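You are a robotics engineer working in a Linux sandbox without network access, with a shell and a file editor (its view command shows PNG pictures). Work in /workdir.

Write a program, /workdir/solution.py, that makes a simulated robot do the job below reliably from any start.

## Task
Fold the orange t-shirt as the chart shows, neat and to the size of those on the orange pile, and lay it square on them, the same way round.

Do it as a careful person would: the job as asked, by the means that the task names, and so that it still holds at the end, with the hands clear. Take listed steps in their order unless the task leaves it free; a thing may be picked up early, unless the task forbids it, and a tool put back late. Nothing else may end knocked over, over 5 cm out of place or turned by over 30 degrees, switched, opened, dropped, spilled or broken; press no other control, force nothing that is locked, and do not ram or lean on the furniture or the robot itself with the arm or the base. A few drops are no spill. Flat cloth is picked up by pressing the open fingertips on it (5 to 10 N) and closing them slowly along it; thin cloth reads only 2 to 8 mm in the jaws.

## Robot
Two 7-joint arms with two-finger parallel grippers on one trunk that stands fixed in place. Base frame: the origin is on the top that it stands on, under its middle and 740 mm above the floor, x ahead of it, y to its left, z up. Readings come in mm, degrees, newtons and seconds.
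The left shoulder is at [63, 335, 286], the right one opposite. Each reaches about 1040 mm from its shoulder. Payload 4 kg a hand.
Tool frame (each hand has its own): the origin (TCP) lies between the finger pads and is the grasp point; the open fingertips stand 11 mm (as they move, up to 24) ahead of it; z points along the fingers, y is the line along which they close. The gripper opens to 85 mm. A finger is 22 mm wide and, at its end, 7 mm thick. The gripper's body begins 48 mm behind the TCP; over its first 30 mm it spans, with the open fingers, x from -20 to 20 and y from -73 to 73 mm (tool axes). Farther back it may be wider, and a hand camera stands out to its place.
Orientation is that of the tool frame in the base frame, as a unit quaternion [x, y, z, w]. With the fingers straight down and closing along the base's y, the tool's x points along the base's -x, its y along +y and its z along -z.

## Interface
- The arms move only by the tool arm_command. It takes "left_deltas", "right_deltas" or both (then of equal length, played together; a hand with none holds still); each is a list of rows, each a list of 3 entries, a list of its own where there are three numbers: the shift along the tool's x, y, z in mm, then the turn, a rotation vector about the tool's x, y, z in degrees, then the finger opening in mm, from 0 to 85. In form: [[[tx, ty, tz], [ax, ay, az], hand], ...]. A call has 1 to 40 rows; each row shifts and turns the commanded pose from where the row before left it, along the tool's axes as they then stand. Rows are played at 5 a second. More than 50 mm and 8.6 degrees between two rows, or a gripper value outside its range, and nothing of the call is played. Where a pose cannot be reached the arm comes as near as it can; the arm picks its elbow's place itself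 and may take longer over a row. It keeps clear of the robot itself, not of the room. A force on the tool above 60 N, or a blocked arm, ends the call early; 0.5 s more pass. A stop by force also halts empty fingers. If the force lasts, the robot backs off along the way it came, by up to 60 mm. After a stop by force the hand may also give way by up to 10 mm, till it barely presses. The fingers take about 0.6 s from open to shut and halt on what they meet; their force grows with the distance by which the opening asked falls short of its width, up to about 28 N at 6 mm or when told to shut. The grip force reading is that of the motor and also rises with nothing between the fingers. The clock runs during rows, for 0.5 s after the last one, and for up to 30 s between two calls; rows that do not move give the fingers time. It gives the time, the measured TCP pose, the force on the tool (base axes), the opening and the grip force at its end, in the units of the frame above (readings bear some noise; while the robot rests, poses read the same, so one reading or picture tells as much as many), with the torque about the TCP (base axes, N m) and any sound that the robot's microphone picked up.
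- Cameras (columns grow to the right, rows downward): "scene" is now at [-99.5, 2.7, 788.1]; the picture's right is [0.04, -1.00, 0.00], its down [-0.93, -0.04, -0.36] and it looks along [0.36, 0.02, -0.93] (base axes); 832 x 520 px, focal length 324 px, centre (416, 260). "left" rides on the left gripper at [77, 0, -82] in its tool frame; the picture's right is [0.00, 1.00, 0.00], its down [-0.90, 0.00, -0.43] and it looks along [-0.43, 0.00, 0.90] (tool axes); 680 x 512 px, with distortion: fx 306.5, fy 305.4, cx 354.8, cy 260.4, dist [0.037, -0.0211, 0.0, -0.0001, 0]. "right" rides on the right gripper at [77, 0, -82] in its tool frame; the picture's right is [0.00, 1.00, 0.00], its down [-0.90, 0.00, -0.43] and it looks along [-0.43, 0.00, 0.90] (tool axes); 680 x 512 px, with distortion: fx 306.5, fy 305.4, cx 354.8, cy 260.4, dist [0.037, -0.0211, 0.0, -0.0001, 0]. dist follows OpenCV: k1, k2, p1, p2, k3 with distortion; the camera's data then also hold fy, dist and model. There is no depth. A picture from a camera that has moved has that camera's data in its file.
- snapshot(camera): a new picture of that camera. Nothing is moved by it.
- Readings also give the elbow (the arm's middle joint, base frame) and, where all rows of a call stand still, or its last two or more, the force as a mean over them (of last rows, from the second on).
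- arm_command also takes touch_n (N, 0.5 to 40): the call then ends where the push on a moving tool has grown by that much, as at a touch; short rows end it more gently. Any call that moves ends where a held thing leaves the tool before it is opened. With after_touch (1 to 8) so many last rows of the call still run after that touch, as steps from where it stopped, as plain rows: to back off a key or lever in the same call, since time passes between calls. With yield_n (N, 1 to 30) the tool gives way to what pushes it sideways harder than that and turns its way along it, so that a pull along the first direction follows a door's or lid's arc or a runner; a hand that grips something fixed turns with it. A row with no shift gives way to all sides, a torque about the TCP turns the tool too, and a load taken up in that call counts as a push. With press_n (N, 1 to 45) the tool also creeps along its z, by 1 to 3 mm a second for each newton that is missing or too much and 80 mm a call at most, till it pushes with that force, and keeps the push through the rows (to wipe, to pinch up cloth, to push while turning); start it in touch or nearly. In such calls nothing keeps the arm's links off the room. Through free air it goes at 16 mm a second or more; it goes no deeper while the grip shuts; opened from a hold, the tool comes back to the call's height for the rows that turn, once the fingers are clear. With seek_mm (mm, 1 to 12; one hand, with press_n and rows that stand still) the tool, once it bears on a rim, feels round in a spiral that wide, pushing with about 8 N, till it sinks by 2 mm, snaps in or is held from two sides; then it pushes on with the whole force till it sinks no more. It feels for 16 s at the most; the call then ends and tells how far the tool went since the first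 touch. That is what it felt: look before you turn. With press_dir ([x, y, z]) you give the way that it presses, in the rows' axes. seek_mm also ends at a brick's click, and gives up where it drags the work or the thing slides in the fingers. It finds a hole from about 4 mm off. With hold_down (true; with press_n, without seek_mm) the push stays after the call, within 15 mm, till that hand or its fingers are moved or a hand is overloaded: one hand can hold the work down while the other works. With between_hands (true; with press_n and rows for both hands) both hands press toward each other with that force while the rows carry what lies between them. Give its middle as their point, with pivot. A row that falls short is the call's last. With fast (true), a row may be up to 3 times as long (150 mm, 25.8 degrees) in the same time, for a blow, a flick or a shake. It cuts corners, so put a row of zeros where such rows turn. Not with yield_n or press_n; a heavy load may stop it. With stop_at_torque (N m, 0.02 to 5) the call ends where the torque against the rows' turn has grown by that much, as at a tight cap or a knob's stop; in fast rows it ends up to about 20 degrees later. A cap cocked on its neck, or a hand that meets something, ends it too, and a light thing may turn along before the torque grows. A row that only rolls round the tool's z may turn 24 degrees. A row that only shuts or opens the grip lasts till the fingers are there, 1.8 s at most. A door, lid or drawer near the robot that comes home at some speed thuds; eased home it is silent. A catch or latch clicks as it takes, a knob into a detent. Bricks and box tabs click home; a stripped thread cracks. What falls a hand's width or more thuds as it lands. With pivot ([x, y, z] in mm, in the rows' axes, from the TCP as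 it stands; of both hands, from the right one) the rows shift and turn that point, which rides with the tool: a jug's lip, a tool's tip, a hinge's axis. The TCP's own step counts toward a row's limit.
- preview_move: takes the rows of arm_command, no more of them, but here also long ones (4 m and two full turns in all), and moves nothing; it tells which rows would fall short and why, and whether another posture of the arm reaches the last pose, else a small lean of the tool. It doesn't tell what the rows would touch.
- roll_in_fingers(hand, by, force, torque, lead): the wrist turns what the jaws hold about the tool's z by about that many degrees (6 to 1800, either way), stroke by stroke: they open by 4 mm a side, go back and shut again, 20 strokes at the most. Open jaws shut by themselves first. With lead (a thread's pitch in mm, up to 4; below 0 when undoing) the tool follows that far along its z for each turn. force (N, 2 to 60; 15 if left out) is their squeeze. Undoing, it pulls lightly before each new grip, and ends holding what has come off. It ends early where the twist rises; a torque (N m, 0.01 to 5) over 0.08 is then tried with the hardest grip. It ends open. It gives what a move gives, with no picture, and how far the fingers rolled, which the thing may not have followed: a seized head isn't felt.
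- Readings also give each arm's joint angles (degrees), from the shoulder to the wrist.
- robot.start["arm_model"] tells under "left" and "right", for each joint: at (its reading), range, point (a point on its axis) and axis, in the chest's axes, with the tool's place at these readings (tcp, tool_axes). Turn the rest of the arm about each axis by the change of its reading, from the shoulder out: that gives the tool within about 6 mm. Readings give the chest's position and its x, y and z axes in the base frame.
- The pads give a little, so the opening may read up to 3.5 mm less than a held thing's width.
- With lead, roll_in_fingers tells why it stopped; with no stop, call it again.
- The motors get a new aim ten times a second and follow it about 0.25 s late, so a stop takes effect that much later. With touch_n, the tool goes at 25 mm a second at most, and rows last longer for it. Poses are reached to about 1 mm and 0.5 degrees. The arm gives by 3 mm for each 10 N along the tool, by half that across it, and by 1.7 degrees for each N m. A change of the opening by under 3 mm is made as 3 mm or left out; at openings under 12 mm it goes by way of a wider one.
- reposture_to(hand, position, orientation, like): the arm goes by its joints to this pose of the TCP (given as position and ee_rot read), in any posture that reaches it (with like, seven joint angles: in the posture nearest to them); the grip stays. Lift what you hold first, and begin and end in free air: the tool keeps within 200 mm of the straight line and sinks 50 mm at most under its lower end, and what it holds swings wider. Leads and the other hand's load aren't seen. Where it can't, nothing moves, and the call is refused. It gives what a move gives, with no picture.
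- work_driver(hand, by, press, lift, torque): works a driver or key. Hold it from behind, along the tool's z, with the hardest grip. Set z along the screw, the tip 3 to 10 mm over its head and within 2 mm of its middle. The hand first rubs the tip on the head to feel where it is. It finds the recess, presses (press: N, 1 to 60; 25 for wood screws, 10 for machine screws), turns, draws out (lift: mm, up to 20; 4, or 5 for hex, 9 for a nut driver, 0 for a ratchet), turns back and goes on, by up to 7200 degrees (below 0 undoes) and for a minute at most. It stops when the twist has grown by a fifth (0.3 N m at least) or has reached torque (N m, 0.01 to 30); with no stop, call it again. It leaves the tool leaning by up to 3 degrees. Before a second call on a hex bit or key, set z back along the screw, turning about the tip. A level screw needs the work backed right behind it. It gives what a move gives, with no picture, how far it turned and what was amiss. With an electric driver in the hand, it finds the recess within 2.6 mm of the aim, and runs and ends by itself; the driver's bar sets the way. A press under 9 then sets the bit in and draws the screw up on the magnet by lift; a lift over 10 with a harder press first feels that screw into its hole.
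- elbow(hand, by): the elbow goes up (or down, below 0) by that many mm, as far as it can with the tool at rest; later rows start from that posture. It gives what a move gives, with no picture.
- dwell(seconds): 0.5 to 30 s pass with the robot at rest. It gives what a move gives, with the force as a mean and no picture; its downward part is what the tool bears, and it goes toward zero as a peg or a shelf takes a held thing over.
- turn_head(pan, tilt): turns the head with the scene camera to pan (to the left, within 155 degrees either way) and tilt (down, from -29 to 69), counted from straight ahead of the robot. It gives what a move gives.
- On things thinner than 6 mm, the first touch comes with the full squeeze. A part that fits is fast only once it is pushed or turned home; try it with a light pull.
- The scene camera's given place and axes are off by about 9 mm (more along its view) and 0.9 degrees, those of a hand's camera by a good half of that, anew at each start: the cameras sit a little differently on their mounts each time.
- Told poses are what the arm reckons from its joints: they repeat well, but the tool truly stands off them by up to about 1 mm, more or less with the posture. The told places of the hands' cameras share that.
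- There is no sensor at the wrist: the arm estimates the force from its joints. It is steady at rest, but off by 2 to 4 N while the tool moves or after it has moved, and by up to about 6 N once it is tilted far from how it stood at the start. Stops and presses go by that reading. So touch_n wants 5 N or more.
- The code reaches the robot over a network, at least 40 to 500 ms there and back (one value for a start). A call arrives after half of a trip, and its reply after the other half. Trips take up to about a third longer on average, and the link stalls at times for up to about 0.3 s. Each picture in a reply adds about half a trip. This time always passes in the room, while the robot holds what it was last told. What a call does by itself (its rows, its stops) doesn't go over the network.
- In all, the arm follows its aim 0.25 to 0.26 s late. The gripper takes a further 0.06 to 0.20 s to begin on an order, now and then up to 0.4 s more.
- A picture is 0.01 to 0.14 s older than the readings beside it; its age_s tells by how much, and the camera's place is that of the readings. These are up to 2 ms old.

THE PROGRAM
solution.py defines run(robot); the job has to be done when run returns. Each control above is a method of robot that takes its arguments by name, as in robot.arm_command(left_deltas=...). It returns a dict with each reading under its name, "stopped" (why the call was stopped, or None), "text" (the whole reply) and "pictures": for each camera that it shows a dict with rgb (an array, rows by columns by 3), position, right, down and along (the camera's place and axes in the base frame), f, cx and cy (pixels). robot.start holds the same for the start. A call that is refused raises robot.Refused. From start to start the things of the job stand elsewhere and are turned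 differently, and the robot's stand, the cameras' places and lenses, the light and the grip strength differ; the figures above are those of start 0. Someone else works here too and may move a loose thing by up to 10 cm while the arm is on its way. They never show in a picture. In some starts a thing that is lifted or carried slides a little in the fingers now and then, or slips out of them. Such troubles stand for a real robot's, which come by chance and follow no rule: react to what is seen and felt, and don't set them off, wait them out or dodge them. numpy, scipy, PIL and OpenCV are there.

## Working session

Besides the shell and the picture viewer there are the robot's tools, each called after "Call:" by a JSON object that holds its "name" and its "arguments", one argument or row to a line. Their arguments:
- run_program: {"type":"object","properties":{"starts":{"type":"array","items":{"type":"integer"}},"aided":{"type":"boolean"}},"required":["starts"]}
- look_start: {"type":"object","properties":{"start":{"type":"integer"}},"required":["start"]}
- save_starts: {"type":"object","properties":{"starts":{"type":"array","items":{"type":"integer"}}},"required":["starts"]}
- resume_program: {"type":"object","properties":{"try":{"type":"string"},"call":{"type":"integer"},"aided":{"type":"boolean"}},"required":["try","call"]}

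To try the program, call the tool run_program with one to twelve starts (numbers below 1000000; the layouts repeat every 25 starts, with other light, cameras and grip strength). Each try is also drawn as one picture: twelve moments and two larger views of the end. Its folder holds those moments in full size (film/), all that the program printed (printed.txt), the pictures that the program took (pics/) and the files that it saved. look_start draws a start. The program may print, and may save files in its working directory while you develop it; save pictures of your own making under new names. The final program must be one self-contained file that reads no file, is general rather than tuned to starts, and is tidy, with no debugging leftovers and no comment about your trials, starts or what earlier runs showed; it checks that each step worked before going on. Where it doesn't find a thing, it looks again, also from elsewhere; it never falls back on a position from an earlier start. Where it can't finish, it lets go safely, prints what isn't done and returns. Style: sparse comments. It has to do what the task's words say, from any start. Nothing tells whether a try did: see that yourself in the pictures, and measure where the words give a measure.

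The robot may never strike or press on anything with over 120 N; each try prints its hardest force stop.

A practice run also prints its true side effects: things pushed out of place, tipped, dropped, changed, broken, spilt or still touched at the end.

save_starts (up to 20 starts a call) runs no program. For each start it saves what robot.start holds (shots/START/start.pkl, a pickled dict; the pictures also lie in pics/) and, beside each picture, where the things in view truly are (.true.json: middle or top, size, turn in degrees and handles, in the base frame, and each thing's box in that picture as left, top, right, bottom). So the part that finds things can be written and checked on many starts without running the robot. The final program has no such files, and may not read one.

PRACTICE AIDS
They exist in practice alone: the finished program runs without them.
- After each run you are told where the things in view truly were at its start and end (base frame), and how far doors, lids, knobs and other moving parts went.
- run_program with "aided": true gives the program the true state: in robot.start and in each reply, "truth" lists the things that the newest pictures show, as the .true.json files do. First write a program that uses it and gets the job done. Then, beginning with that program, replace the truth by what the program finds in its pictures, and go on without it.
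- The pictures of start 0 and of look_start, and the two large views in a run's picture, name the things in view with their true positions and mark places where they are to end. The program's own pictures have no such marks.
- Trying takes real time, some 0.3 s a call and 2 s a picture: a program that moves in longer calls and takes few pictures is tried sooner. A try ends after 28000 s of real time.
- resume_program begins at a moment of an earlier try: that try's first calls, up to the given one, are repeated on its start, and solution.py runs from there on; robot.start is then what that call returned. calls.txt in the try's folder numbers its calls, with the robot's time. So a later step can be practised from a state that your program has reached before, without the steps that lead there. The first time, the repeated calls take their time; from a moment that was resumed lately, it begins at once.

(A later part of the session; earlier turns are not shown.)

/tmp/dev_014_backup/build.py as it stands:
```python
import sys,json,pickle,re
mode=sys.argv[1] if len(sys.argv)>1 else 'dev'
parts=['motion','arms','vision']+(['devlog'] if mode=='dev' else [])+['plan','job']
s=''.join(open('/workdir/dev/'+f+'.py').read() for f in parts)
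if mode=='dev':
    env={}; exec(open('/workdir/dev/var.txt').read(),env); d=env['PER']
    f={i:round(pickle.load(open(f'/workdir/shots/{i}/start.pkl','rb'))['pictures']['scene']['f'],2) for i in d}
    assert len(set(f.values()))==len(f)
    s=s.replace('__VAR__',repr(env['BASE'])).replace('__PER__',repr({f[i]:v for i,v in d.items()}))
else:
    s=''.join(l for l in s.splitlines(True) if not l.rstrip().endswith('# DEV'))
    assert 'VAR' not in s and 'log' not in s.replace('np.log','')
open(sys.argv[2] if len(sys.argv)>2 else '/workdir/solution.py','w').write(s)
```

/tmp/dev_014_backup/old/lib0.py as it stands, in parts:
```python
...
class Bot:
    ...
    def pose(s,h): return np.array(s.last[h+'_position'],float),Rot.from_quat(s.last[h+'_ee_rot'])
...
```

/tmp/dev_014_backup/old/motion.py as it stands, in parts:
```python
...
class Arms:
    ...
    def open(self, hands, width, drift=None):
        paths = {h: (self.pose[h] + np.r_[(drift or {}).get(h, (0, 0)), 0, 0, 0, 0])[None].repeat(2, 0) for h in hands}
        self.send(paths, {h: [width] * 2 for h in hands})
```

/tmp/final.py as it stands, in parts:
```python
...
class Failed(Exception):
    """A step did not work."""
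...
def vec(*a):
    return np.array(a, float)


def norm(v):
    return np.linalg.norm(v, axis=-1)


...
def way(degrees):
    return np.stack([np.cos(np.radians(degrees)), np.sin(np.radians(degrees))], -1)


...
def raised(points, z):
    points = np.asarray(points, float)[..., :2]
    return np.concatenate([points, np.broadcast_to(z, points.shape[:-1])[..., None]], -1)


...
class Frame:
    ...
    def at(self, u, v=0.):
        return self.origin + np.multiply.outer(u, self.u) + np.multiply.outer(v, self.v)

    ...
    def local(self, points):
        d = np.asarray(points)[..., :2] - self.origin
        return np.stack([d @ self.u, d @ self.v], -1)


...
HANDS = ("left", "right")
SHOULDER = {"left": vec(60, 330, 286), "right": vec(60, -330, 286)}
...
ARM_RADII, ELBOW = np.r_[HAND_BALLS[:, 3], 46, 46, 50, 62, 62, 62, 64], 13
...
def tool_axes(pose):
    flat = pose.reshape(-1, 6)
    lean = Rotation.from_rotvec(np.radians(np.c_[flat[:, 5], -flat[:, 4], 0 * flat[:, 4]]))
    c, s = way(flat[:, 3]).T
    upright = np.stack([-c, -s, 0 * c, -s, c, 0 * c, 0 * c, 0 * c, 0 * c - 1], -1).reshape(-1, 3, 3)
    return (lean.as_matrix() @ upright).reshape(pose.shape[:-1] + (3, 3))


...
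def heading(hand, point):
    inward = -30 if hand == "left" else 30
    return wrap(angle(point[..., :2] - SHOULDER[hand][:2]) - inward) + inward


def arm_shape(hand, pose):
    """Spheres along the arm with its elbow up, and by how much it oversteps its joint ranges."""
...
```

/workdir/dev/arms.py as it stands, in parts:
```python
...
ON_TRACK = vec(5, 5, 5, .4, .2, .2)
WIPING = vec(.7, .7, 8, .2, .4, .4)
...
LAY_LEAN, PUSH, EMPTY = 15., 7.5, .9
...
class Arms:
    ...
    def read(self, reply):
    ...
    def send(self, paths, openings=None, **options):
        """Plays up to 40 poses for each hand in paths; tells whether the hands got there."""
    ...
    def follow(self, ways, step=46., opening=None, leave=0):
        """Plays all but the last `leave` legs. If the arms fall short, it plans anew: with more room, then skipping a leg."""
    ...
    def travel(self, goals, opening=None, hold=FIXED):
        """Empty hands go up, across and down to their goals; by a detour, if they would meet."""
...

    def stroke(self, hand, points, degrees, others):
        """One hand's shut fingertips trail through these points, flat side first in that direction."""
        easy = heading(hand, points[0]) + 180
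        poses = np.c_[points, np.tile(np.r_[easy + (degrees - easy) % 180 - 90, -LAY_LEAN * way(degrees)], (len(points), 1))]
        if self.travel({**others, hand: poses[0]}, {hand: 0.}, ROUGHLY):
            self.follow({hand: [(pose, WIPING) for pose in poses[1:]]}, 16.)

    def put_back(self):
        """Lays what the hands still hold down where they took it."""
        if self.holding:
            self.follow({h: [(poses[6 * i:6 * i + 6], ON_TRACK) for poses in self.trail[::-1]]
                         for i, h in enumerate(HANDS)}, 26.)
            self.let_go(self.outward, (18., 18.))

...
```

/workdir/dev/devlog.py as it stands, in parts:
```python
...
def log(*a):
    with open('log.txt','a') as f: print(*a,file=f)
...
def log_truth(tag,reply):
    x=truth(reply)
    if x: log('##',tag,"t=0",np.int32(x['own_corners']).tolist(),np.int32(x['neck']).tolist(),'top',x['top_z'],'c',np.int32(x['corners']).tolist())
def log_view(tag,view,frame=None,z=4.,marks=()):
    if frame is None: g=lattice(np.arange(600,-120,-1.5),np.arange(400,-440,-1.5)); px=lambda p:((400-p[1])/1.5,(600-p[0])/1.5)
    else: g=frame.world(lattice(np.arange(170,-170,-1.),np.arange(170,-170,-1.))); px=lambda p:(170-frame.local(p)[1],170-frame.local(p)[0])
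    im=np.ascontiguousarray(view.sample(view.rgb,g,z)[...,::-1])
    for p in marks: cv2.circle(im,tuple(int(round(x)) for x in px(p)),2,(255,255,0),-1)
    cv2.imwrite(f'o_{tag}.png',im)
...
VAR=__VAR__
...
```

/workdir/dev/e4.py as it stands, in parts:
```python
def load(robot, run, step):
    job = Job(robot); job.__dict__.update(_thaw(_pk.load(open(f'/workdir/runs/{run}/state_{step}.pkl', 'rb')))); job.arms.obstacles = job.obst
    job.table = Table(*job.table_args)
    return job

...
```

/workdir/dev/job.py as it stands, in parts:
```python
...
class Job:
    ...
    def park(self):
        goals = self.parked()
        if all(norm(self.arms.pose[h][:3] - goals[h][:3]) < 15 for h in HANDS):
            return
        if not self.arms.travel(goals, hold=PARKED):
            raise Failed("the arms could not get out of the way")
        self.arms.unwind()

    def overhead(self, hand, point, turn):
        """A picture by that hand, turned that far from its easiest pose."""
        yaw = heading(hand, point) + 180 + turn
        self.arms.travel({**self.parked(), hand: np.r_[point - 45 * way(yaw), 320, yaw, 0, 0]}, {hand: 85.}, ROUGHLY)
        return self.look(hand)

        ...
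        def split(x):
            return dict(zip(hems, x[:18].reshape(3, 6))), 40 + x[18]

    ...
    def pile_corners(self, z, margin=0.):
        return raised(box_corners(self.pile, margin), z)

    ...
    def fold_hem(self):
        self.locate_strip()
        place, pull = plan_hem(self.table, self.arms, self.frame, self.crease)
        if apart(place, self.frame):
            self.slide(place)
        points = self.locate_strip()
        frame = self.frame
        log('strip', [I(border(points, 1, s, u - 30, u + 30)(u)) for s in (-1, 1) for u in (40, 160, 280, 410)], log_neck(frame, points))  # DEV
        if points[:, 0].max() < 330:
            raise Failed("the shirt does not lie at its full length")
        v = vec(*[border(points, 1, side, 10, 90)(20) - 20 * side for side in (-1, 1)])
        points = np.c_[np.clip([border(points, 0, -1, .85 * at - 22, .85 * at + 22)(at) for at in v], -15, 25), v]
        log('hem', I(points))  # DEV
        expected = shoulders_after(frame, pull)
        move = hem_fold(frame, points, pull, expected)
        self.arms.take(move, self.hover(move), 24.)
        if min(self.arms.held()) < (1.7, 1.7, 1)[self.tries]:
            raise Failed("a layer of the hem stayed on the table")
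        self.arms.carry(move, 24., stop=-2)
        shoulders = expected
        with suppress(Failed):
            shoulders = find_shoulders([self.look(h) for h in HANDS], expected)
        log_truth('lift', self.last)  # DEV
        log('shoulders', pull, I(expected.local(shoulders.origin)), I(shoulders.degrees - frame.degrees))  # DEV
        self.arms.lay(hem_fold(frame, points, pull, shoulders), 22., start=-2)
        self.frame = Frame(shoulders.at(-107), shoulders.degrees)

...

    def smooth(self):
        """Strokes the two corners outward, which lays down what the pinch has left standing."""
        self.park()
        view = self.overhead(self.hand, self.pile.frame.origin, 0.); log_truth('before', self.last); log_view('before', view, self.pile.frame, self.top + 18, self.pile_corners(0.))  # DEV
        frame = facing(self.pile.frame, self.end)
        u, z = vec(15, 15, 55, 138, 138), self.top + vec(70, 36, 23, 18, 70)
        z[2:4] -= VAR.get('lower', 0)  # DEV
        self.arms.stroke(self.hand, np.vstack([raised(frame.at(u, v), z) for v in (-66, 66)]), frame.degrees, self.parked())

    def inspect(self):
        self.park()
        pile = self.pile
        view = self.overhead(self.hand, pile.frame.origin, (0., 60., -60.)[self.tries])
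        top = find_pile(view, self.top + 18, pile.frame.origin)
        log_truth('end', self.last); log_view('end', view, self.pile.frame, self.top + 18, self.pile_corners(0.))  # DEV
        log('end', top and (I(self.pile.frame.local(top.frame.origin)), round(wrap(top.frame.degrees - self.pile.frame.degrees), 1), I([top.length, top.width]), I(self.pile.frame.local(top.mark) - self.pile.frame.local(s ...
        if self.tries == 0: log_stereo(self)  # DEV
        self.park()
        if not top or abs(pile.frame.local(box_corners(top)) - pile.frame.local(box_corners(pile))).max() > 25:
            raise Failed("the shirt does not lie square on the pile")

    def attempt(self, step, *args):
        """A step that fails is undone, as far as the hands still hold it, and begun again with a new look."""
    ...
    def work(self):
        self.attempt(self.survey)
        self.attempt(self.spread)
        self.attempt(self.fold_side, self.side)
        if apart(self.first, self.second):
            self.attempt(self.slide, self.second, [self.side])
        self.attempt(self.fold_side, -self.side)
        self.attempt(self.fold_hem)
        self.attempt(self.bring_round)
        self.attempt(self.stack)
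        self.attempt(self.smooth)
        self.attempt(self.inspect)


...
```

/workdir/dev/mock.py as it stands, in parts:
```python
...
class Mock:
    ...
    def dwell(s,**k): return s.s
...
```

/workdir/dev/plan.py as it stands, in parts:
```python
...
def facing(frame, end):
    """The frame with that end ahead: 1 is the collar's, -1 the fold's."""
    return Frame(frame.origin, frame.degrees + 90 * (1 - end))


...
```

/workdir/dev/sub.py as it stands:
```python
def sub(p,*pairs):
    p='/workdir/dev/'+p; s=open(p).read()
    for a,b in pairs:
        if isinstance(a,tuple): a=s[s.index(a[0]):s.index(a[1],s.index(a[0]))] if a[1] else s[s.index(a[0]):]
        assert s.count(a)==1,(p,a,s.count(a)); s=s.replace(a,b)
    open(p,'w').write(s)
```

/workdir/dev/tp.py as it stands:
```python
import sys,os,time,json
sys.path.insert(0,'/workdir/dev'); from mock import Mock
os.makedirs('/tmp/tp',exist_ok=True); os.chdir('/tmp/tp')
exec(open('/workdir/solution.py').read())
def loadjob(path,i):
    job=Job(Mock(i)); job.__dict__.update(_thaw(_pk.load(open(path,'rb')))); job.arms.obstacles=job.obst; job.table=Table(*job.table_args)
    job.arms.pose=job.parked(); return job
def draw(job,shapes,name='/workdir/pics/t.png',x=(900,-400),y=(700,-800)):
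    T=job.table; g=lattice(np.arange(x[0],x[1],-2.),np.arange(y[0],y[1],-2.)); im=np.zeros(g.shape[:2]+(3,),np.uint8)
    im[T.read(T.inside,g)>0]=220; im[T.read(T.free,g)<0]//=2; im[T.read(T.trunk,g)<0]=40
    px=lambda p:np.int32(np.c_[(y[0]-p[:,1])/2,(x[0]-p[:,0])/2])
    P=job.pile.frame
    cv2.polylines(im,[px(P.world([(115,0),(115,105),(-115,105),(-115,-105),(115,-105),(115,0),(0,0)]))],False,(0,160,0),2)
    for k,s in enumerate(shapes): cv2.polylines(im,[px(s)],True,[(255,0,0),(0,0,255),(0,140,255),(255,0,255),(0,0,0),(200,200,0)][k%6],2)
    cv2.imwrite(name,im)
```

View /workdir/pics/t.png

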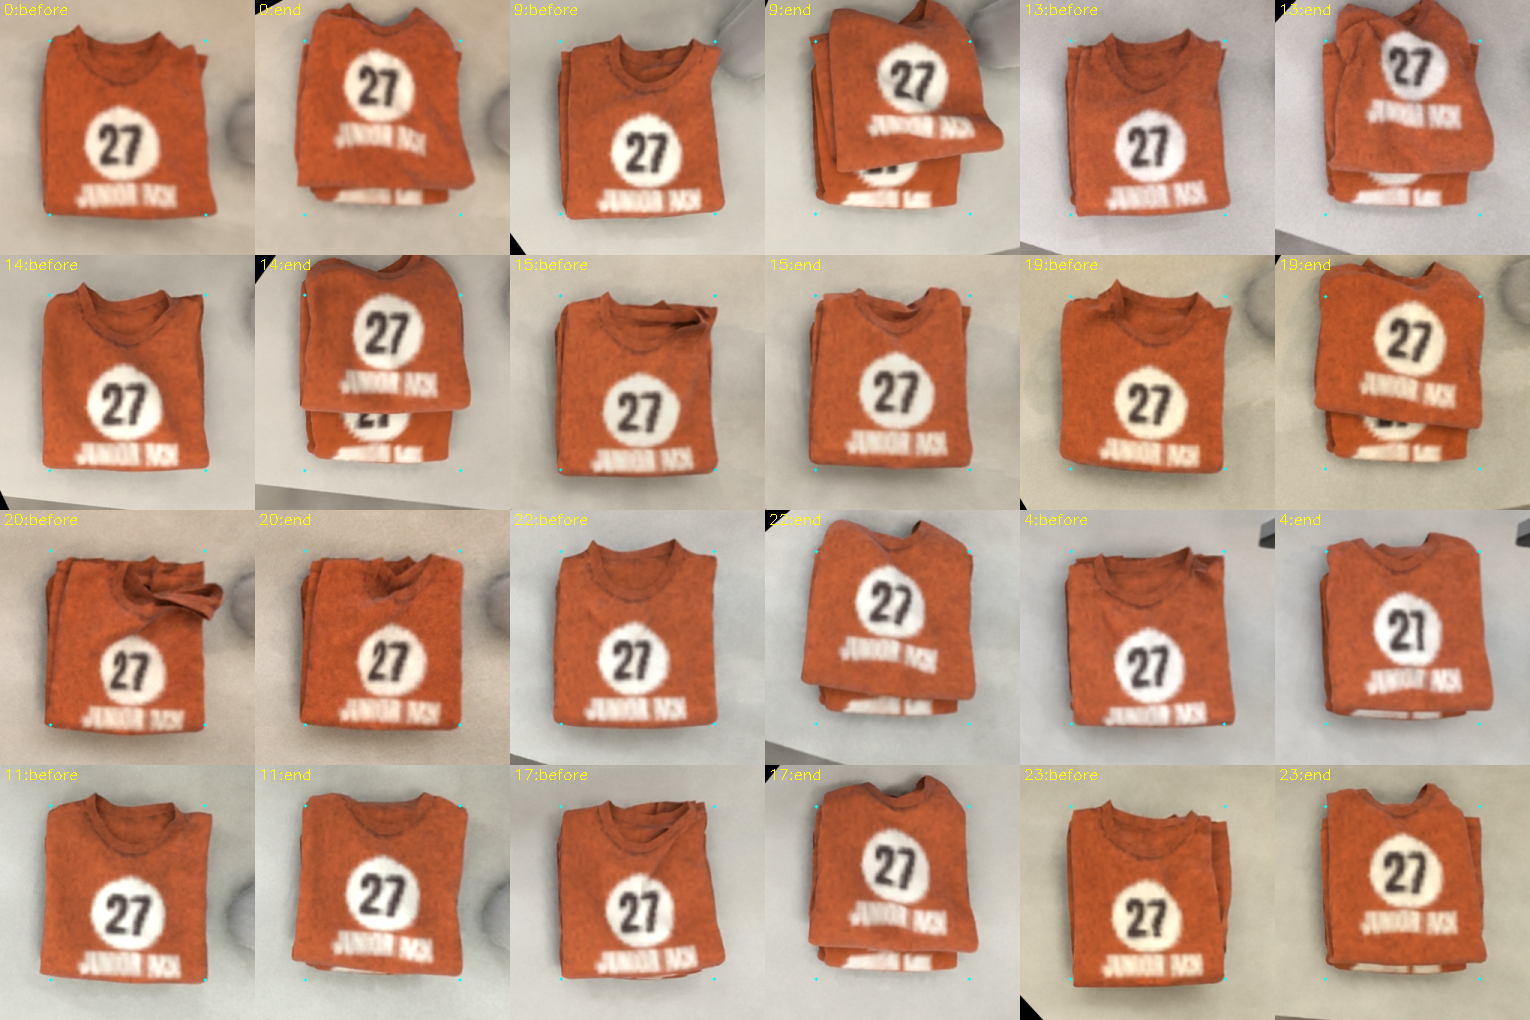

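```bash
cd /workdir && python3 - <<'E'
import re,glob,numpy as np,json
for run in ('031','030','029'):
  for f in sorted(glob.glob(f'runs/{run}_start*/log.txt'),key=lambda f:int(re.search(r'start(\d+)',f)[1])%25):
    L=open(f).read().split('\n'); s=re.search(r'start(\d+)',f)[1]
    try: e=next(i for i,l in enumerate(L) if l.startswith(('STEP smooth','STEP inspect')))
    except StopIteration: continue
    pile=[l for l in L[:e] if l.startswith('pile ')][-1]; deg=float(pile.split()[2])
    if int(s)%25==5: deg+=180
    u=np.array([np.cos(np.radians(deg)),np.sin(np.radians(deg))]); v=np.array([-u[1],u[0]])
    rows=[l for l in L[:e] if l.startswith('t=')]
    held=[l for l in rows if all(float(w)<12 for w in re.findall(r' w([\d.]+)',l))][-1]
    out=[]
    for l in (held,rows[-1]):
        for h,p in re.findall(r'\| ([lr]) (\[.*?\])',l):
            p=np.array(eval(p)); out.append('%s z%d fwd %3d lat %3d'%(h,p[2],p[4:]@u,p[4:]@v))
    top=re.findall(r'## (?:before|end).*?top ([\d.]+)','\n'.join(L))[:1]
    print(run,s,' | '.join(out),top,'B' if any('back out' in l for l in L[e-6:e]) else '')
E
```

```text
031 0 l z69 fwd  59 lat  12 | r z60 fwd -15 lat   0 | l z101 fwd  59 lat  13 | r z51 fwd -15 lat   0 ['76.0'] B
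031 4 l z70 fwd  34 lat  24 | r z58 fwd -17 lat   0 | l z107 fwd  39 lat  24 | r z51 fwd -17 lat   0 ['79.0'] B
031 9 l z62 fwd  17 lat  19 | r z60 fwd -13 lat   0 | l z112 fwd  23 lat  21 | r z51 fwd -14 lat   0 ['79.0'] B
031 11 l z72 fwd  39 lat   8 | r z62 fwd -15 lat   0 | l z109 fwd  42 lat   7 | r z51 fwd -14 lat   0 ['82.0'] B
031 13 l z64 fwd  16 lat  20 | r z60 fwd -22 lat   1 | l z109 fwd  18 lat  20 | r z54 fwd -22 lat   1 ['81.0'] B
031 14 l z61 fwd  12 lat  19 | r z59 fwd -18 lat   0 | l z107 fwd  16 lat  20 | r z49 fwd -18 lat   0 ['86.0'] B
031 15 l z66 fwd  23 lat  22 | r z60 fwd -18 lat   0 | l z109 fwd  27 lat  22 | r z51 fwd -18 lat   0 ['93.0'] B
031 17 l z67 fwd  12 lat  52 | r z64 fwd -14 lat   0 | l z72 fwd  19 lat  59 | r z53 fwd -14 lat   0 ['77.0'] 
031 19 l z62 fwd  11 lat  22 | r z60 fwd -16 lat   0 | l z107 fwd  16 lat  21 | r z52 fwd -16 lat   0 ['77.0'] B
031 20 l z67 fwd  25 lat  18 | r z60 fwd -16 lat   0 | l z108 fwd  31 lat  19 | r z50 fwd -16 lat   0 ['98.0'] B
031 22 l z68 fwd  18 lat  29 | r z62 fwd -16 lat   0 | l z109 fwd  21 lat  30 | r z53 fwd -16 lat   0 ['74.0'] B
031 23 l z62 fwd -11 lat   8 | r z61 fwd -15 lat   0 | l z54 fwd  -6 lat  12 | r z52 fwd -15 lat   0 ['76.0'] 
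030 200 l z71 fwd  39 lat  11 | r z61 fwd -15 lat   0 | l z106 fwd  47 lat  13 | r z51 fwd -15 lat   0 [] B
030 201 l z64 fwd   9 lat  27 | r z62 fwd -15 lat   0 | l z69 fwd  15 lat  33 | r z53 fwd -15 lat   0 [] 
030 203 l z63 fwd -13 lat   8 | r z63 fwd -15 lat   0 | l z54 fwd  -7 lat  10 | r z54 fwd -15 lat   0 [] 
030 205 l z62 fwd   2 lat   4 | r z69 fwd  34 lat -25 | l z59 fwd   5 lat   3 | r z106 fwd  38 lat -26 [] B
030 206 l z62 fwd  -6 lat  11 | r z61 fwd -15 lat   4 | l z57 fwd   1 lat  13 | r z52 fwd -15 lat   5 [] 
030 207 l z60 fwd  -4 lat  15 | r z60 fwd -18 lat  -1 | l z62 fwd   6 lat  16 | r z52 fwd -18 lat  -2 [] 
030 212 l z64 fwd  -3 lat  26 | r z62 fwd -19 lat   0 | l z65 fwd  10 lat  27 | r z53 fwd -18 lat  -1 [] 
030 215 l z66 fwd  23 lat  23 | r z60 fwd -19 lat   1 | l z106 fwd  27 lat  22 | r z52 fwd -19 lat   1 [] B
030 216 l z62 fwd  -8 lat  11 | r z61 fwd -14 lat   3 | l z55 fwd  -6 lat  15 | r z51 fwd -14 lat   4 [] 
030 219 l z64 fwd   9 lat  20 | r z62 fwd -13 lat   4 | l z108 fwd  13 lat  20 | r z52 fwd -14 lat   4 [] B
030 220 l z66 fwd  24 lat  18 | r z59 fwd -17 lat   0 | l z108 fwd  30 lat  18 | r z50 fwd -16 lat   0 [] B
030 223 l z63 fwd -10 lat   7 | r z62 fwd -15 lat  -2 | l z53 fwd  -6 lat  12 | r z51 fwd -14 lat   0 [] 
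029 0 l z71 fwd  37 lat  11 | r z60 fwd -15 lat   0 | l z108 fwd  41 lat  10 | r z51 fwd -15 lat   0 ['80.0'] B
029 1 l z64 fwd   9 lat  28 | r z63 fwd -14 lat   0 | l z68 fwd  16 lat  34 | r z52 fwd -14 lat   0 ['74.0'] 
029 3 l z62 fwd -13 lat   7 | r z61 fwd -15 lat   0 | l z52 fwd  -9 lat   9 | r z51 fwd -15 lat   0 ['74.0'] 
029 5 l z60 fwd   0 lat  -4 | r z70 fwd  36 lat -29 | l z57 fwd   5 lat  -5 | r z103 fwd  45 lat -32 ['77.0'] B
029 6 l z61 fwd  -8 lat  11 | r z61 fwd -15 lat   4 | l z56 fwd   0 lat  12 | r z50 fwd -15 lat   5 ['76.0'] 
029 7 l z58 fwd  -5 lat  15 | r z59 fwd -18 lat  -1 | l z58 fwd   6 lat  16 | r z51 fwd -18 lat  -2 ['74.0'] 
029 10 l z61 fwd  -3 lat  21 | r z60 fwd -16 lat   0 | l z64 fwd  16 lat  27 | r z48 fwd -16 lat   0 ['76.0'] 
029 13 l z65 fwd  15 lat  19 | r z61 fwd -19 lat   1 | l z108 fwd  17 lat  19 | r z53 fwd -19 lat   1 ['83.0'] B
029 17 l z67 fwd  11 lat  51 | r z63 fwd -15 lat   0 | l z73 fwd  17 lat  59 | r z54 fwd -15 lat   0 ['90.0'] 
029 19 l z63 fwd  13 lat  22 | r z61 fwd -16 lat   0 | l z108 fwd  18 lat  22 | r z51 fwd -16 lat   0 ['74.0'] B
029 22 l z65 fwd  17 lat  30 | r z61 fwd -18 lat   0 | l z107 fwd  20 lat  30 | r z53 fwd -18 lat   0 ['88.0'] B
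029 23 l z62 fwd -11 lat   8 | r z60 fwd -14 lat   0 | l z54 fwd  -6 lat  11 | r z52 fwd -14 lat   0 ['73.0'] 
```

```bash
cd /workdir && awk '/STEP stack/,/STEP inspect/' runs/031_start19/log.txt | grep -E "^pack|left behind|RETRY|## up|^folded|^plan" | cut -c1-200; grep -E "^slid|RETRY|^crease|^spread" runs/031_start20/log.txt; python3 dev/grid.py 031 19 pack1,up1l,up1r,pack2,before 0.85 1 "(0,340,0,340)"
```

```text
folded [196,-112] 63 [255,223]
pack [196,-112] 63 [255,223] [104,116] [[53,-84],[63,84]] 60
left behind [0.08 0.52] [7.7, 6.0]
## up t=0 [[255, -122, 113], [153, -60, 93], [159, -95, 62], [189, -110, 58]] [228, -67, 87] top 122.0 c [[121, -37, 78], [34, -173, 11], [221, -275, 20], [303, -145, 91]]
RETRY stack a layer of the shirt stayed on the table
folded [194,-122] 61 [246,225]
pack [194,-122] 61 [246,225] [101,112] [[46,-84],[54,84]] 66
left behind [0. 0.] [8.9, 6.7]
## up t=0 [[243, -134, 111], [145, -76, 103], [153, -110, 74], [186, -124, 69]] [200, -96, 92] top 134.0 c [[114, -48, 116], [36, -183, 10], [224, -283, 19], [293, -160, 102]]
spread [480,434] 156 [226,10]
crease [98,107,104,100]
slid [[-6,38],[474,41]]
RETRY slide the shirt did not come along
slid [[-1,1],[479,9]]
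crease [107,105,100,93]
slid [[2,-1],[482,-5]]
```

View /workdir/pics/t.png

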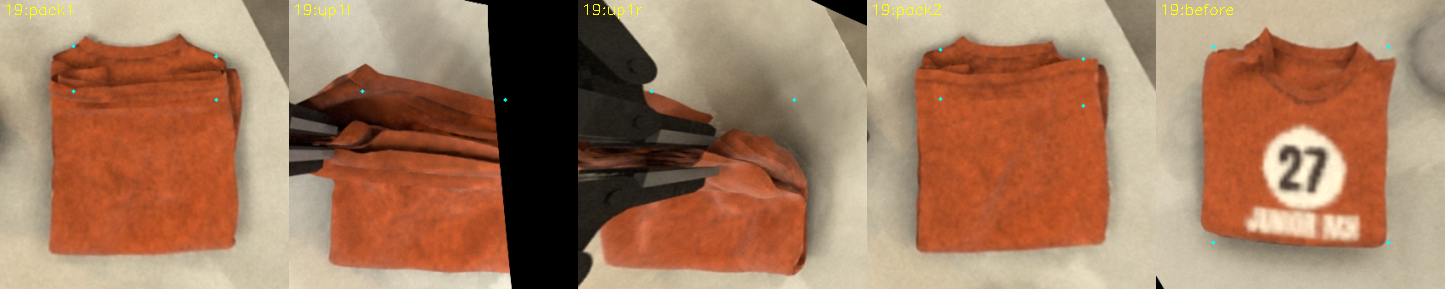

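```bash
cd /workdir && awk '/STEP slide/,/RETRY/' runs/031_start20/log.txt | cut -c1-330; python3 - <<'E'
exec(open('/workdir/dev/sub.py').read())
sub('arms.py',
(('''    def stroke(self,''','''    def put_back(self):'''),
'''    def stroke(self, hand, points, degrees, other, spot):
        """A hand's shut fingertips trail through the points in that direction, while the other's hold the spot down."""
        easy, lean = heading(hand, points[0]) + 180, LAY_LEAN * way(degrees)
        poses = np.c_[points, np.tile(np.r_[easy + (degrees - easy) % 180 - 90, -lean], (len(points), 1))]
        above = np.r_[spot + vec(0, 0, 55), heading(other, spot) + 180, lean]
        if not self.travel({hand: poses[0], other: above}, dict.fromkeys(HANDS, 0.), ON_TRACK):
            raise Failed("the hands could not get over the pile")
        dip = abs(tool_axes(self.pose[other])[2, :2]) @ vec(11, 7)
        if not self.follow({other: [(np.r_[spot + vec(0, 0, dip), self.pose[other][3:]], ON_TRACK)]}, 20.):
            raise Failed("a hand could not get down to the pile")
        down = (-tool_axes(self.pose[other])[2]).tolist()
        self.send({other: np.tile(self.pose[other], (8, 1))}, press_n=PUSH, press_dir=down, hold_down=True)
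        self.follow({hand: [(pose, WIPING) for pose in poses[1:]]}, 16.)

'''))
sub('job.py',
(('''    def smooth(self):''','''    def inspect(self):'''),
'''    def smooth(self):
        """The far hand cannot wipe its corner flat as it lets go, so the near one strokes it out."""
        self.park()
        view = self.overhead(self.hand, self.pile.frame.origin, 0.); log_truth('before', self.last); log_view('before', view, self.pile.frame, self.top + 18, self.pile_corners(0.)); self.park()  # DEV
        frame, (far,) = facing(self.pile.frame, self.end), set(HANDS) - {self.hand}
        side = np.sign(frame.local(SHOULDER[far])[1])
        u, z = vec(8, 8, 35, 138, 138), self.top + vec(70, 38, 24, 18, 70)
        points = np.vstack([raised(frame.at(u, side * v), z) for v in (78, 40)])
        if 'lanes' in VAR: points = np.vstack([raised(frame.at(u, side * v), z + vec(0, 0, 1, 1, 0) * VAR['higher']) for v in VAR['lanes']])  # DEV
        self.arms.stroke(self.hand, points, frame.degrees, far, raised(frame.at(-68, side * 58), self.top + 20))

'''),
('''        self.attempt(self.smooth)
''','''        with suppress(Failed):
            self.smooth()
'''))
E
cat > /tmp/mini.py <<'E'
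job.park()
A=job.arms
other,hand='left','right'
spot=vec(330,150,6); 
A.stroke(hand,raised(vec((330,60),(330,60),(330,0),(330,-40)),vec(110,60,40,110)),-90.,other,spot)
print(A.reply['text'])
print(robot.dwell(seconds=1)['text'])
job.park()
E
echo "BASE=dict(exec='/workdir/dev/mini.py')
PER={}" > dev/var.txt; cp /tmp/mini.py dev/mini.py; python3 dev/build.py; python3 -c "
import json;L=json.load(open('/workdir/dev/layouts.json'));print(L['17'],L['1'])"; grep -n "exec" dev/job.py dev/mkexp.sh
```

```text
STEP slide([-1],) at 174.0
take  {'right': '[171,151,13,319,-9,8]', 'left': '[124,-191,15,139,15,-13]'}
   detour 4
t=179.8 r=931  | l [169,24,158,128,3,-16] e1/0 F[-1,1,-1] w19.9 | r [343,-116,229,238,-12,12] e1/0 F[-1,0,2] w19.9
t=183.1 r=935  | l [125,-192,65,139,15,-13] e1/0 F[-1,0,-1] w19.9 | r [168,150,64,319,-10,8] e3/1 F[-1,-1,1] w19.9
   elbow right [93,17] 1.8 [67,37,-4,101,-15,39,81]
   moved 0
t=186.2 r=944  | l [125,-191,16,139,16,-13] e1/1 F[-3,1,0] w19.9 | r [171,152,14,319,-9,8] e0/0 F[0,0,2] w19.9
t=189.3 r=995 stopped in row 13 (left hand): the arm was blocked (upper arm on the other arm); the commanded pose is now the measured one | l [56,-194,12,136,9,-11] e28/4 F[-1,0,-1] w19.9 | r [130,157,8,315,-10,8] e31/2 F[0,-1,2] w19.9
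   !! [91,43,-9,103,36,28,-84] [71,43,-5,104,-16,30,75] [56,-194,12,136,9,-11,130,157,8,315,-10,8] ['the left upper arm leant on something, up to 63 N', 'hardest press of base, trunk or arm so far: 61 N', 'stops so far: 1', 'stopped in row 13 (left hand): the arm was blocked (upper arm on the other arm); the commanded pose is no
   detour 4
t=193.4 r=1032  | l [185,76,192,164,6,-7] e1/0 F[-2,-1,1] w19.9 | r [339,99,285,274,-14,6] e2/0 F[0,0,0] w19.9
t=196.4 r=1036  | l [289,290,267,186,3,-3] e2/0 F[-1,0,-1] w19.9 | r [386,-161,333,216,-8,3] e2/0 F[1,0,2] w19.9
t=198.7 r=1041  | l [381,478,330,205,0,0] e1/0 F[-2,0,0] w19.9 | r [378,-479,331,155,0,0] e2/0 F[2,0,1] w19.9
## half t=0 [[200, 183, 13], [399, 140, -19], [370, -217, 1], [118, -195, 18]] [126, -275, 2] top 25.0 c [[140, 204, 2], [27, -244, 3], [362, -258, 5], [399, 140, -19]]
slid [[-6,38],[474,41]]
RETRY slide the shirt did not come along
{'a': 45, 'edge': 298.0, 'pile': [623.0, -531.0], 'pyaw': 141.0, 'hem': [[245.0, -35.0], [530.0, -197.0]]} {'a': 45, 'edge': 362.0, 'pile': [573.0, -408.0], 'pyaw': 156.0, 'hem': [[253.0, 26.0], [509.0, -178.0]]}
dev/job.py:392:    if VAR.get('exec'): return exec(open(VAR['exec']).read(), globals(), locals())  # DEV
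```

```bash
cd /workdir && grep -h "leant" runs/02[4-9]_start*/log.txt runs/03*_start*/log.txt | cut -c1-260; cat dev/fk.py | cut -c1-200; cat > /tmp/t3.py <<'E'
exec(open('/workdir/dev/tp.py').read())
import glob,re
out=[]
for f in sorted(glob.glob('/workdir/runs/0[23][01679]_start*/log.txt')):
    if re.search('/02[01]_',f): continue
    step=''; best={}
    for l in open(f):
        if l.startswith('STEP'): step=l.split()[1]
        P=dict(re.findall(r'\| ([lr]) (\[.*?\])',l))
        if len(P)==2:
            a=arm_shape('left',np.array(eval(P['l']),float))[0]; b=arm_shape('right',np.array(eval(P['r']),float))[0]
            g=norm(a[:,None]-b)-ARM_RADII[:,None]-ARM_RADII
            g=g[11:,11:]; i=np.unravel_index(g.argmin(),g.shape)
            if g.min()<best.get(step,(999,))[0]: best[step]=(g.min(),f[14:-8],step,int(i[0])+11,int(i[1])+11,P['l'],P['r'],'BLOCKED' if 'blocked' in l else '')
    out+=best.values()
for o in sorted(out)[:45]: print(round(o[0]),*o[1:])
E
python3 /tmp/t3.py
```

```text
   !! [107,50,36,100,-19,25,-24] [41,35,-25,131,22,20,-68] [218,-207,17,136,20,-10,177,-53,10,195,-7,1] ['the left forearm leant on something, up to 42 N', 'hardest press of base, trunk or arm so far: 35 N', 'stops so far: 1', "stopped in row 22 (left hand): t
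   !! [90,44,-12,101,34,31,-82] [69,43,-10,105,-12,27,70] [34,-190,13,135,7,-10,112,160,8,315,-10,9] ['the left upper arm leant on something, up to 63 N', 'hardest press of base, trunk or arm so far: 63 N', 'stops so far: 1', 'stopped in row 14 (left hand): th
   !! [65,50,-18,88,18,44,-31] [109,41,15,108,-13,32,33] [183,-191,6,120,-1,-1,12,112,5,300,3,1] ['the right forearm leant on something, up to 28 N']
   !! [107,48,26,99,7,33,-82] [55,35,-15,126,34,23,-112] [181,-172,15,167,23,-3,219,-19,11,167,4,0] ['the left forearm leant on something, up to 30 N', 'stops so far: 1', "stopped in row 18 (left hand): the arm was blocked (forearm on the robot's body); the co
   !! [107,48,28,99,-2,32,-64] [40,35,-22,127,28,21,-106] [177,-182,14,158,20,-4,237,-39,12,158,-2,3] ['the left forearm leant on something, up to 36 N', 'stops so far: 1', "stopped in row 17 (left hand): the arm was blocked (forearm on the robot's body); the 
   !! [91,43,-9,103,36,28,-84] [71,43,-5,104,-16,30,75] [56,-194,12,136,9,-11,130,157,8,315,-10,8] ['the left upper arm leant on something, up to 63 N', 'hardest press of base, trunk or arm so far: 61 N', 'stops so far: 1', 'stopped in row 13 (left hand): the 
   !! [108,48,30,101,-5,29,-62] [42,35,-21,127,31,21,-110] [174,-177,14,158,19,-5,235,-34,10,158,0,2] ['the left forearm leant on something, up to 33 N', 'hardest press of base, trunk or arm so far: 61 N', 'stops so far: 2', "stopped in row 18 (left hand): the
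   !! [106,51,35,99,-8,23,-87] [42,35,-23,129,36,22,-87] [244,-211,16,188,24,-10,224,-56,10,188,0,0] ['the left forearm leant on something, up to 43 N', 'hardest press of base, trunk or arm so far: 36 N', 'stops so far: 1', "stopped in row 20 (left hand): the 
   !! [110,45,40,94,-2,36,-83] [23,16,-34,121,15,45,-74] [242,-215,100,182,27,-8,274,-81,144,172,2,0] ['the left forearm leant on something, up to 17 N', 'hardest press of base, trunk or arm so far: 36 N', 'stops so far: 2', "stopped in row 6 (left hand): the 
import numpy as np,pickle,re,glob
from scipy.spatial.transform import Rotation as R
S=pickle.load(open('/workdir/shots/0/start.pkl','rb'))
def fk(h,q):
    m=S['arm_model'][h]; P=np.array(m['point']+[m['tcp']],float); A=np.array(m['axis'],float); T=np.array(m['tool_axes'],float).T
    for i in range(7):
        r=R.from_rotvec(A[i]/np.linalg.norm(A[i])*(q[i]-m['at'][i]),degrees=True)
        P[i+1:]=P[i]+r.apply(P[i+1:]-P[i]); A[i+1:]=r.apply(A[i+1:]) if i<6 else A[i+1:]; T=r.as_matrix()@T
    return P+[0,0,285.7],A,T
def seg(a,b,c,d):
    t=np.linspace(0,1,41)[:,None]; p=a+t*(b-a); q=c+t*(d-c); D=np.linalg.norm(p[:,None]-q,axis=-1); i,j=np.unravel_index(D.argmin(),D.shape); return D[i,j],t[i,0],t[j,0]
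def parts(h,q):
    P,A,T=fk(h,q); z=T[:,2]; tcp=P[7]; cam=tcp+T@[77,0,-82]
    return dict(col=(P[0]*[1,1,0],P[1]),upper=(P[1],P[3]),fore=(P[3],P[5]),wrist=(P[5],tcp-z*140),grip=(tcp-z*140,tcp-z*48),fing=(tcp-z*48,tcp+z*20),cam=(cam,cam-z*20),kcam=(tcp+T@[52,-30,-175],tcp+T@
if __name__=='__main__':
  np.set_printoptions(precision=0,suppress=True)
  for f in sorted(glob.glob('/workdir/runs/012*/log.txt')):
    for l in open(f):
        q=re.findall(r'q(\[[-\d,]+\])',l)
        if len(q)==2:
            ql,qr=eval(q[0]),eval(q[1]); a,b=parts('left',ql),parts('right',qr)
            r=sorted((seg(*a[i],*b[j])+(i,j) for i in a for j in b))
            print(f.split('/')[-2][4:],' | '.join('%s(%.1f)-%s(%.1f) %.0f'%(i,s,j,t,d) for d,s,t,i,j in r[:5]))
13 031_start9 slide([-1],) 13 13 [41,-185,7,136,7,-9] [99,164,7,316,-11,8] 
14 030_start200 slide([-1],) 13 13 [41,-185,6,136,7,-8] [100,164,8,316,-11,9] 
15 030_start219 slide([-1],) 13 13 [40,-184,6,136,7,-8] [99,163,8,316,-12,8] 
15 027_start144 slide([-1],) 13 13 [43,-186,6,136,7,-9] [103,164,8,316,-11,9] 
16 027_start125 slide([-1],) 13 13 [42,-185,7,136,7,-9] [100,162,7,316,-12,8] 
19 027_start148 fold_side(1,) 13 12 [229,-178,20,123,-1,-4] [88,188,11,129,6,14] 
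19 030_start223 fold_side(1,) 12 12 [284,-113,25,122,1,-1] [153,252,16,126,8,23] 
19 027_start131 slide([-1],) 13 13 [187,-165,5,124,1,0] [-10,128,5,304,0,0] 
19 029_start23 fold_side(1,) 14 11 [274,-129,24,122,2,0] [138,241,19,130,9,22] 
20 030_start203 fold_side(1,) 12 12 [231,-149,20,123,0,-1] [88,211,13,130,5,20] 
20 029_start6 fold_side(1,) 13 12 [235,-157,19,123,-1,-2] [95,213,12,128,5,21] 
20 027_start128 fold_side(1,) 14 11 [255,-137,19,124,2,0] [103,220,12,127,6,19] 
21 026_start123 fold_side(1,) 13 13 [209,-148,19,124,-1,1] [58,207,12,130,3,20] 
21 029_start5 spread() 11 11 [40,139,14,99,-22,7] [366,184,12,95,10,5] 
21 026_start106 fold_side(1,) 13 12 [185,-199,20,121,-2,3] [63,172,10,301,12,13] 
21 031_start23 fold_side(1,) 14 11 [278,-121,24,123,4,2] [124,237,20,127,8,22] 
21 027_start131 fold_side(1,) 13 13 [212,-148,20,124,-1,1] [60,209,12,129,3,21] 
21 029_start3 fold_side(1,) 12 12 [287,-110,24,123,7,-3] [148,250,16,134,12,22] 
21 026_start103 fold_side(1,) 12 12 [226,-161,20,123,0,-2] [81,205,13,129,5,21] 
22 030_start206 slide([-1],) 13 12 [194,-178,5,124,0,0] [-2,116,5,304,0,0] 
22 030_start215 fold_hem() 12 11 [276,-152,21,161,8,15] [124,-101,26,342,8,-3] 
22 027_start148 slide([-1],) 13 12 [185,-195,6,120,-4,-3] [23,110,5,240,2,1] 
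23 031_start22 bring_round() 11 11 [244,-211,16,188,24,-10] [224,-56,10,188,0,0] BLOCKED
23 026_start123 slide([-1],) 13 13 [187,-164,5,124,0,0] [-9,126,6,304,0,0] 
23 029_start23 slide([-1],) 13 12 [196,-176,5,124,0,0] [-1,116,5,304,0,0] 
23 027_start125 bring_round() 11 11 [201,-213,15,183,20,-11] [192,-57,10,184,-3,-2] 
24 026_start109 fold_hem() 11 12 [97,122,27,9,1,6] [249,147,21,199,1,-15] 
24 027_start131 fold_hem() 11 11 [242,-91,31,33,-7,14] [343,7,31,213,-12,10] 
24 030_start203 slide([-1],) 13 12 [196,-177,5,125,0,0] [-2,116,5,304,0,1] 
24 030_start223 slide([-1],) 13 12 [202,-183,5,124,0,0] [-1,116,5,304,0,0] 
24 031_start19 fold_hem() 13 11 [320,-208,20,173,2,13] [160,-189,32,173,8,-18] 
25 030_start206 fold_side(1,) 12 12 [228,-154,19,126,6,1] [53,189,13,140,6,20] 
25 026_start106 fold_side(-1,) 14 11 [176,-166,53,129,-10,8] [-20,133,24,310,-6,3] 
25 026_start103 slide([-1],) 13 12 [203,-183,5,124,0,0] [0,117,5,304,0,1] 
25 029_start3 slide([-1],) 13 12 [192,-181,5,64,0,0] [-3,118,5,304,1,1] 
26 029_start6 slide([-1],) 13 13 [194,-176,5,124,0,0] [-2,117,5,304,1,0] 
26 031_start14 fold_hem() 11 12 [177,198,31,160,9,19] [319,180,21,174,2,-11] 
27 027_start133 fold_hem() 11 11 [144,-8,30,43,6,-13] [270,70,29,211,6,-12] 
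27 027_start128 slide([-1],) 13 12 [194,-179,5,64,0,-1] [-1,118,5,304,1,1] 
28 030_start206 fold_side(-1,) 13 12 [170,-158,5,136,-6,6] [-54,135,5,315,-9,8] 
28 031_start23 slide([-1],) 13 12 [198,-180,5,124,0,0] [-1,116,5,304,1,1] 
28 031_start20 slide([-1],) 13 13 [56,-194,12,136,9,-11] [130,157,8,315,-10,8] BLOCKED
28 029_start6 fold_side(-1,) 13 12 [161,-158,7,132,-8,9] [-45,146,7,312,-6,6] 
29 029_start23 fold_side(-1,) 13 13 [186,-168,4,136,0,0] [-45,135,4,316,-6,6] 
29 031_start23 fold_side(-1,) 14 11 [170,-160,5,144,-9,7] [-23,153,4,124,-4,7] 
```

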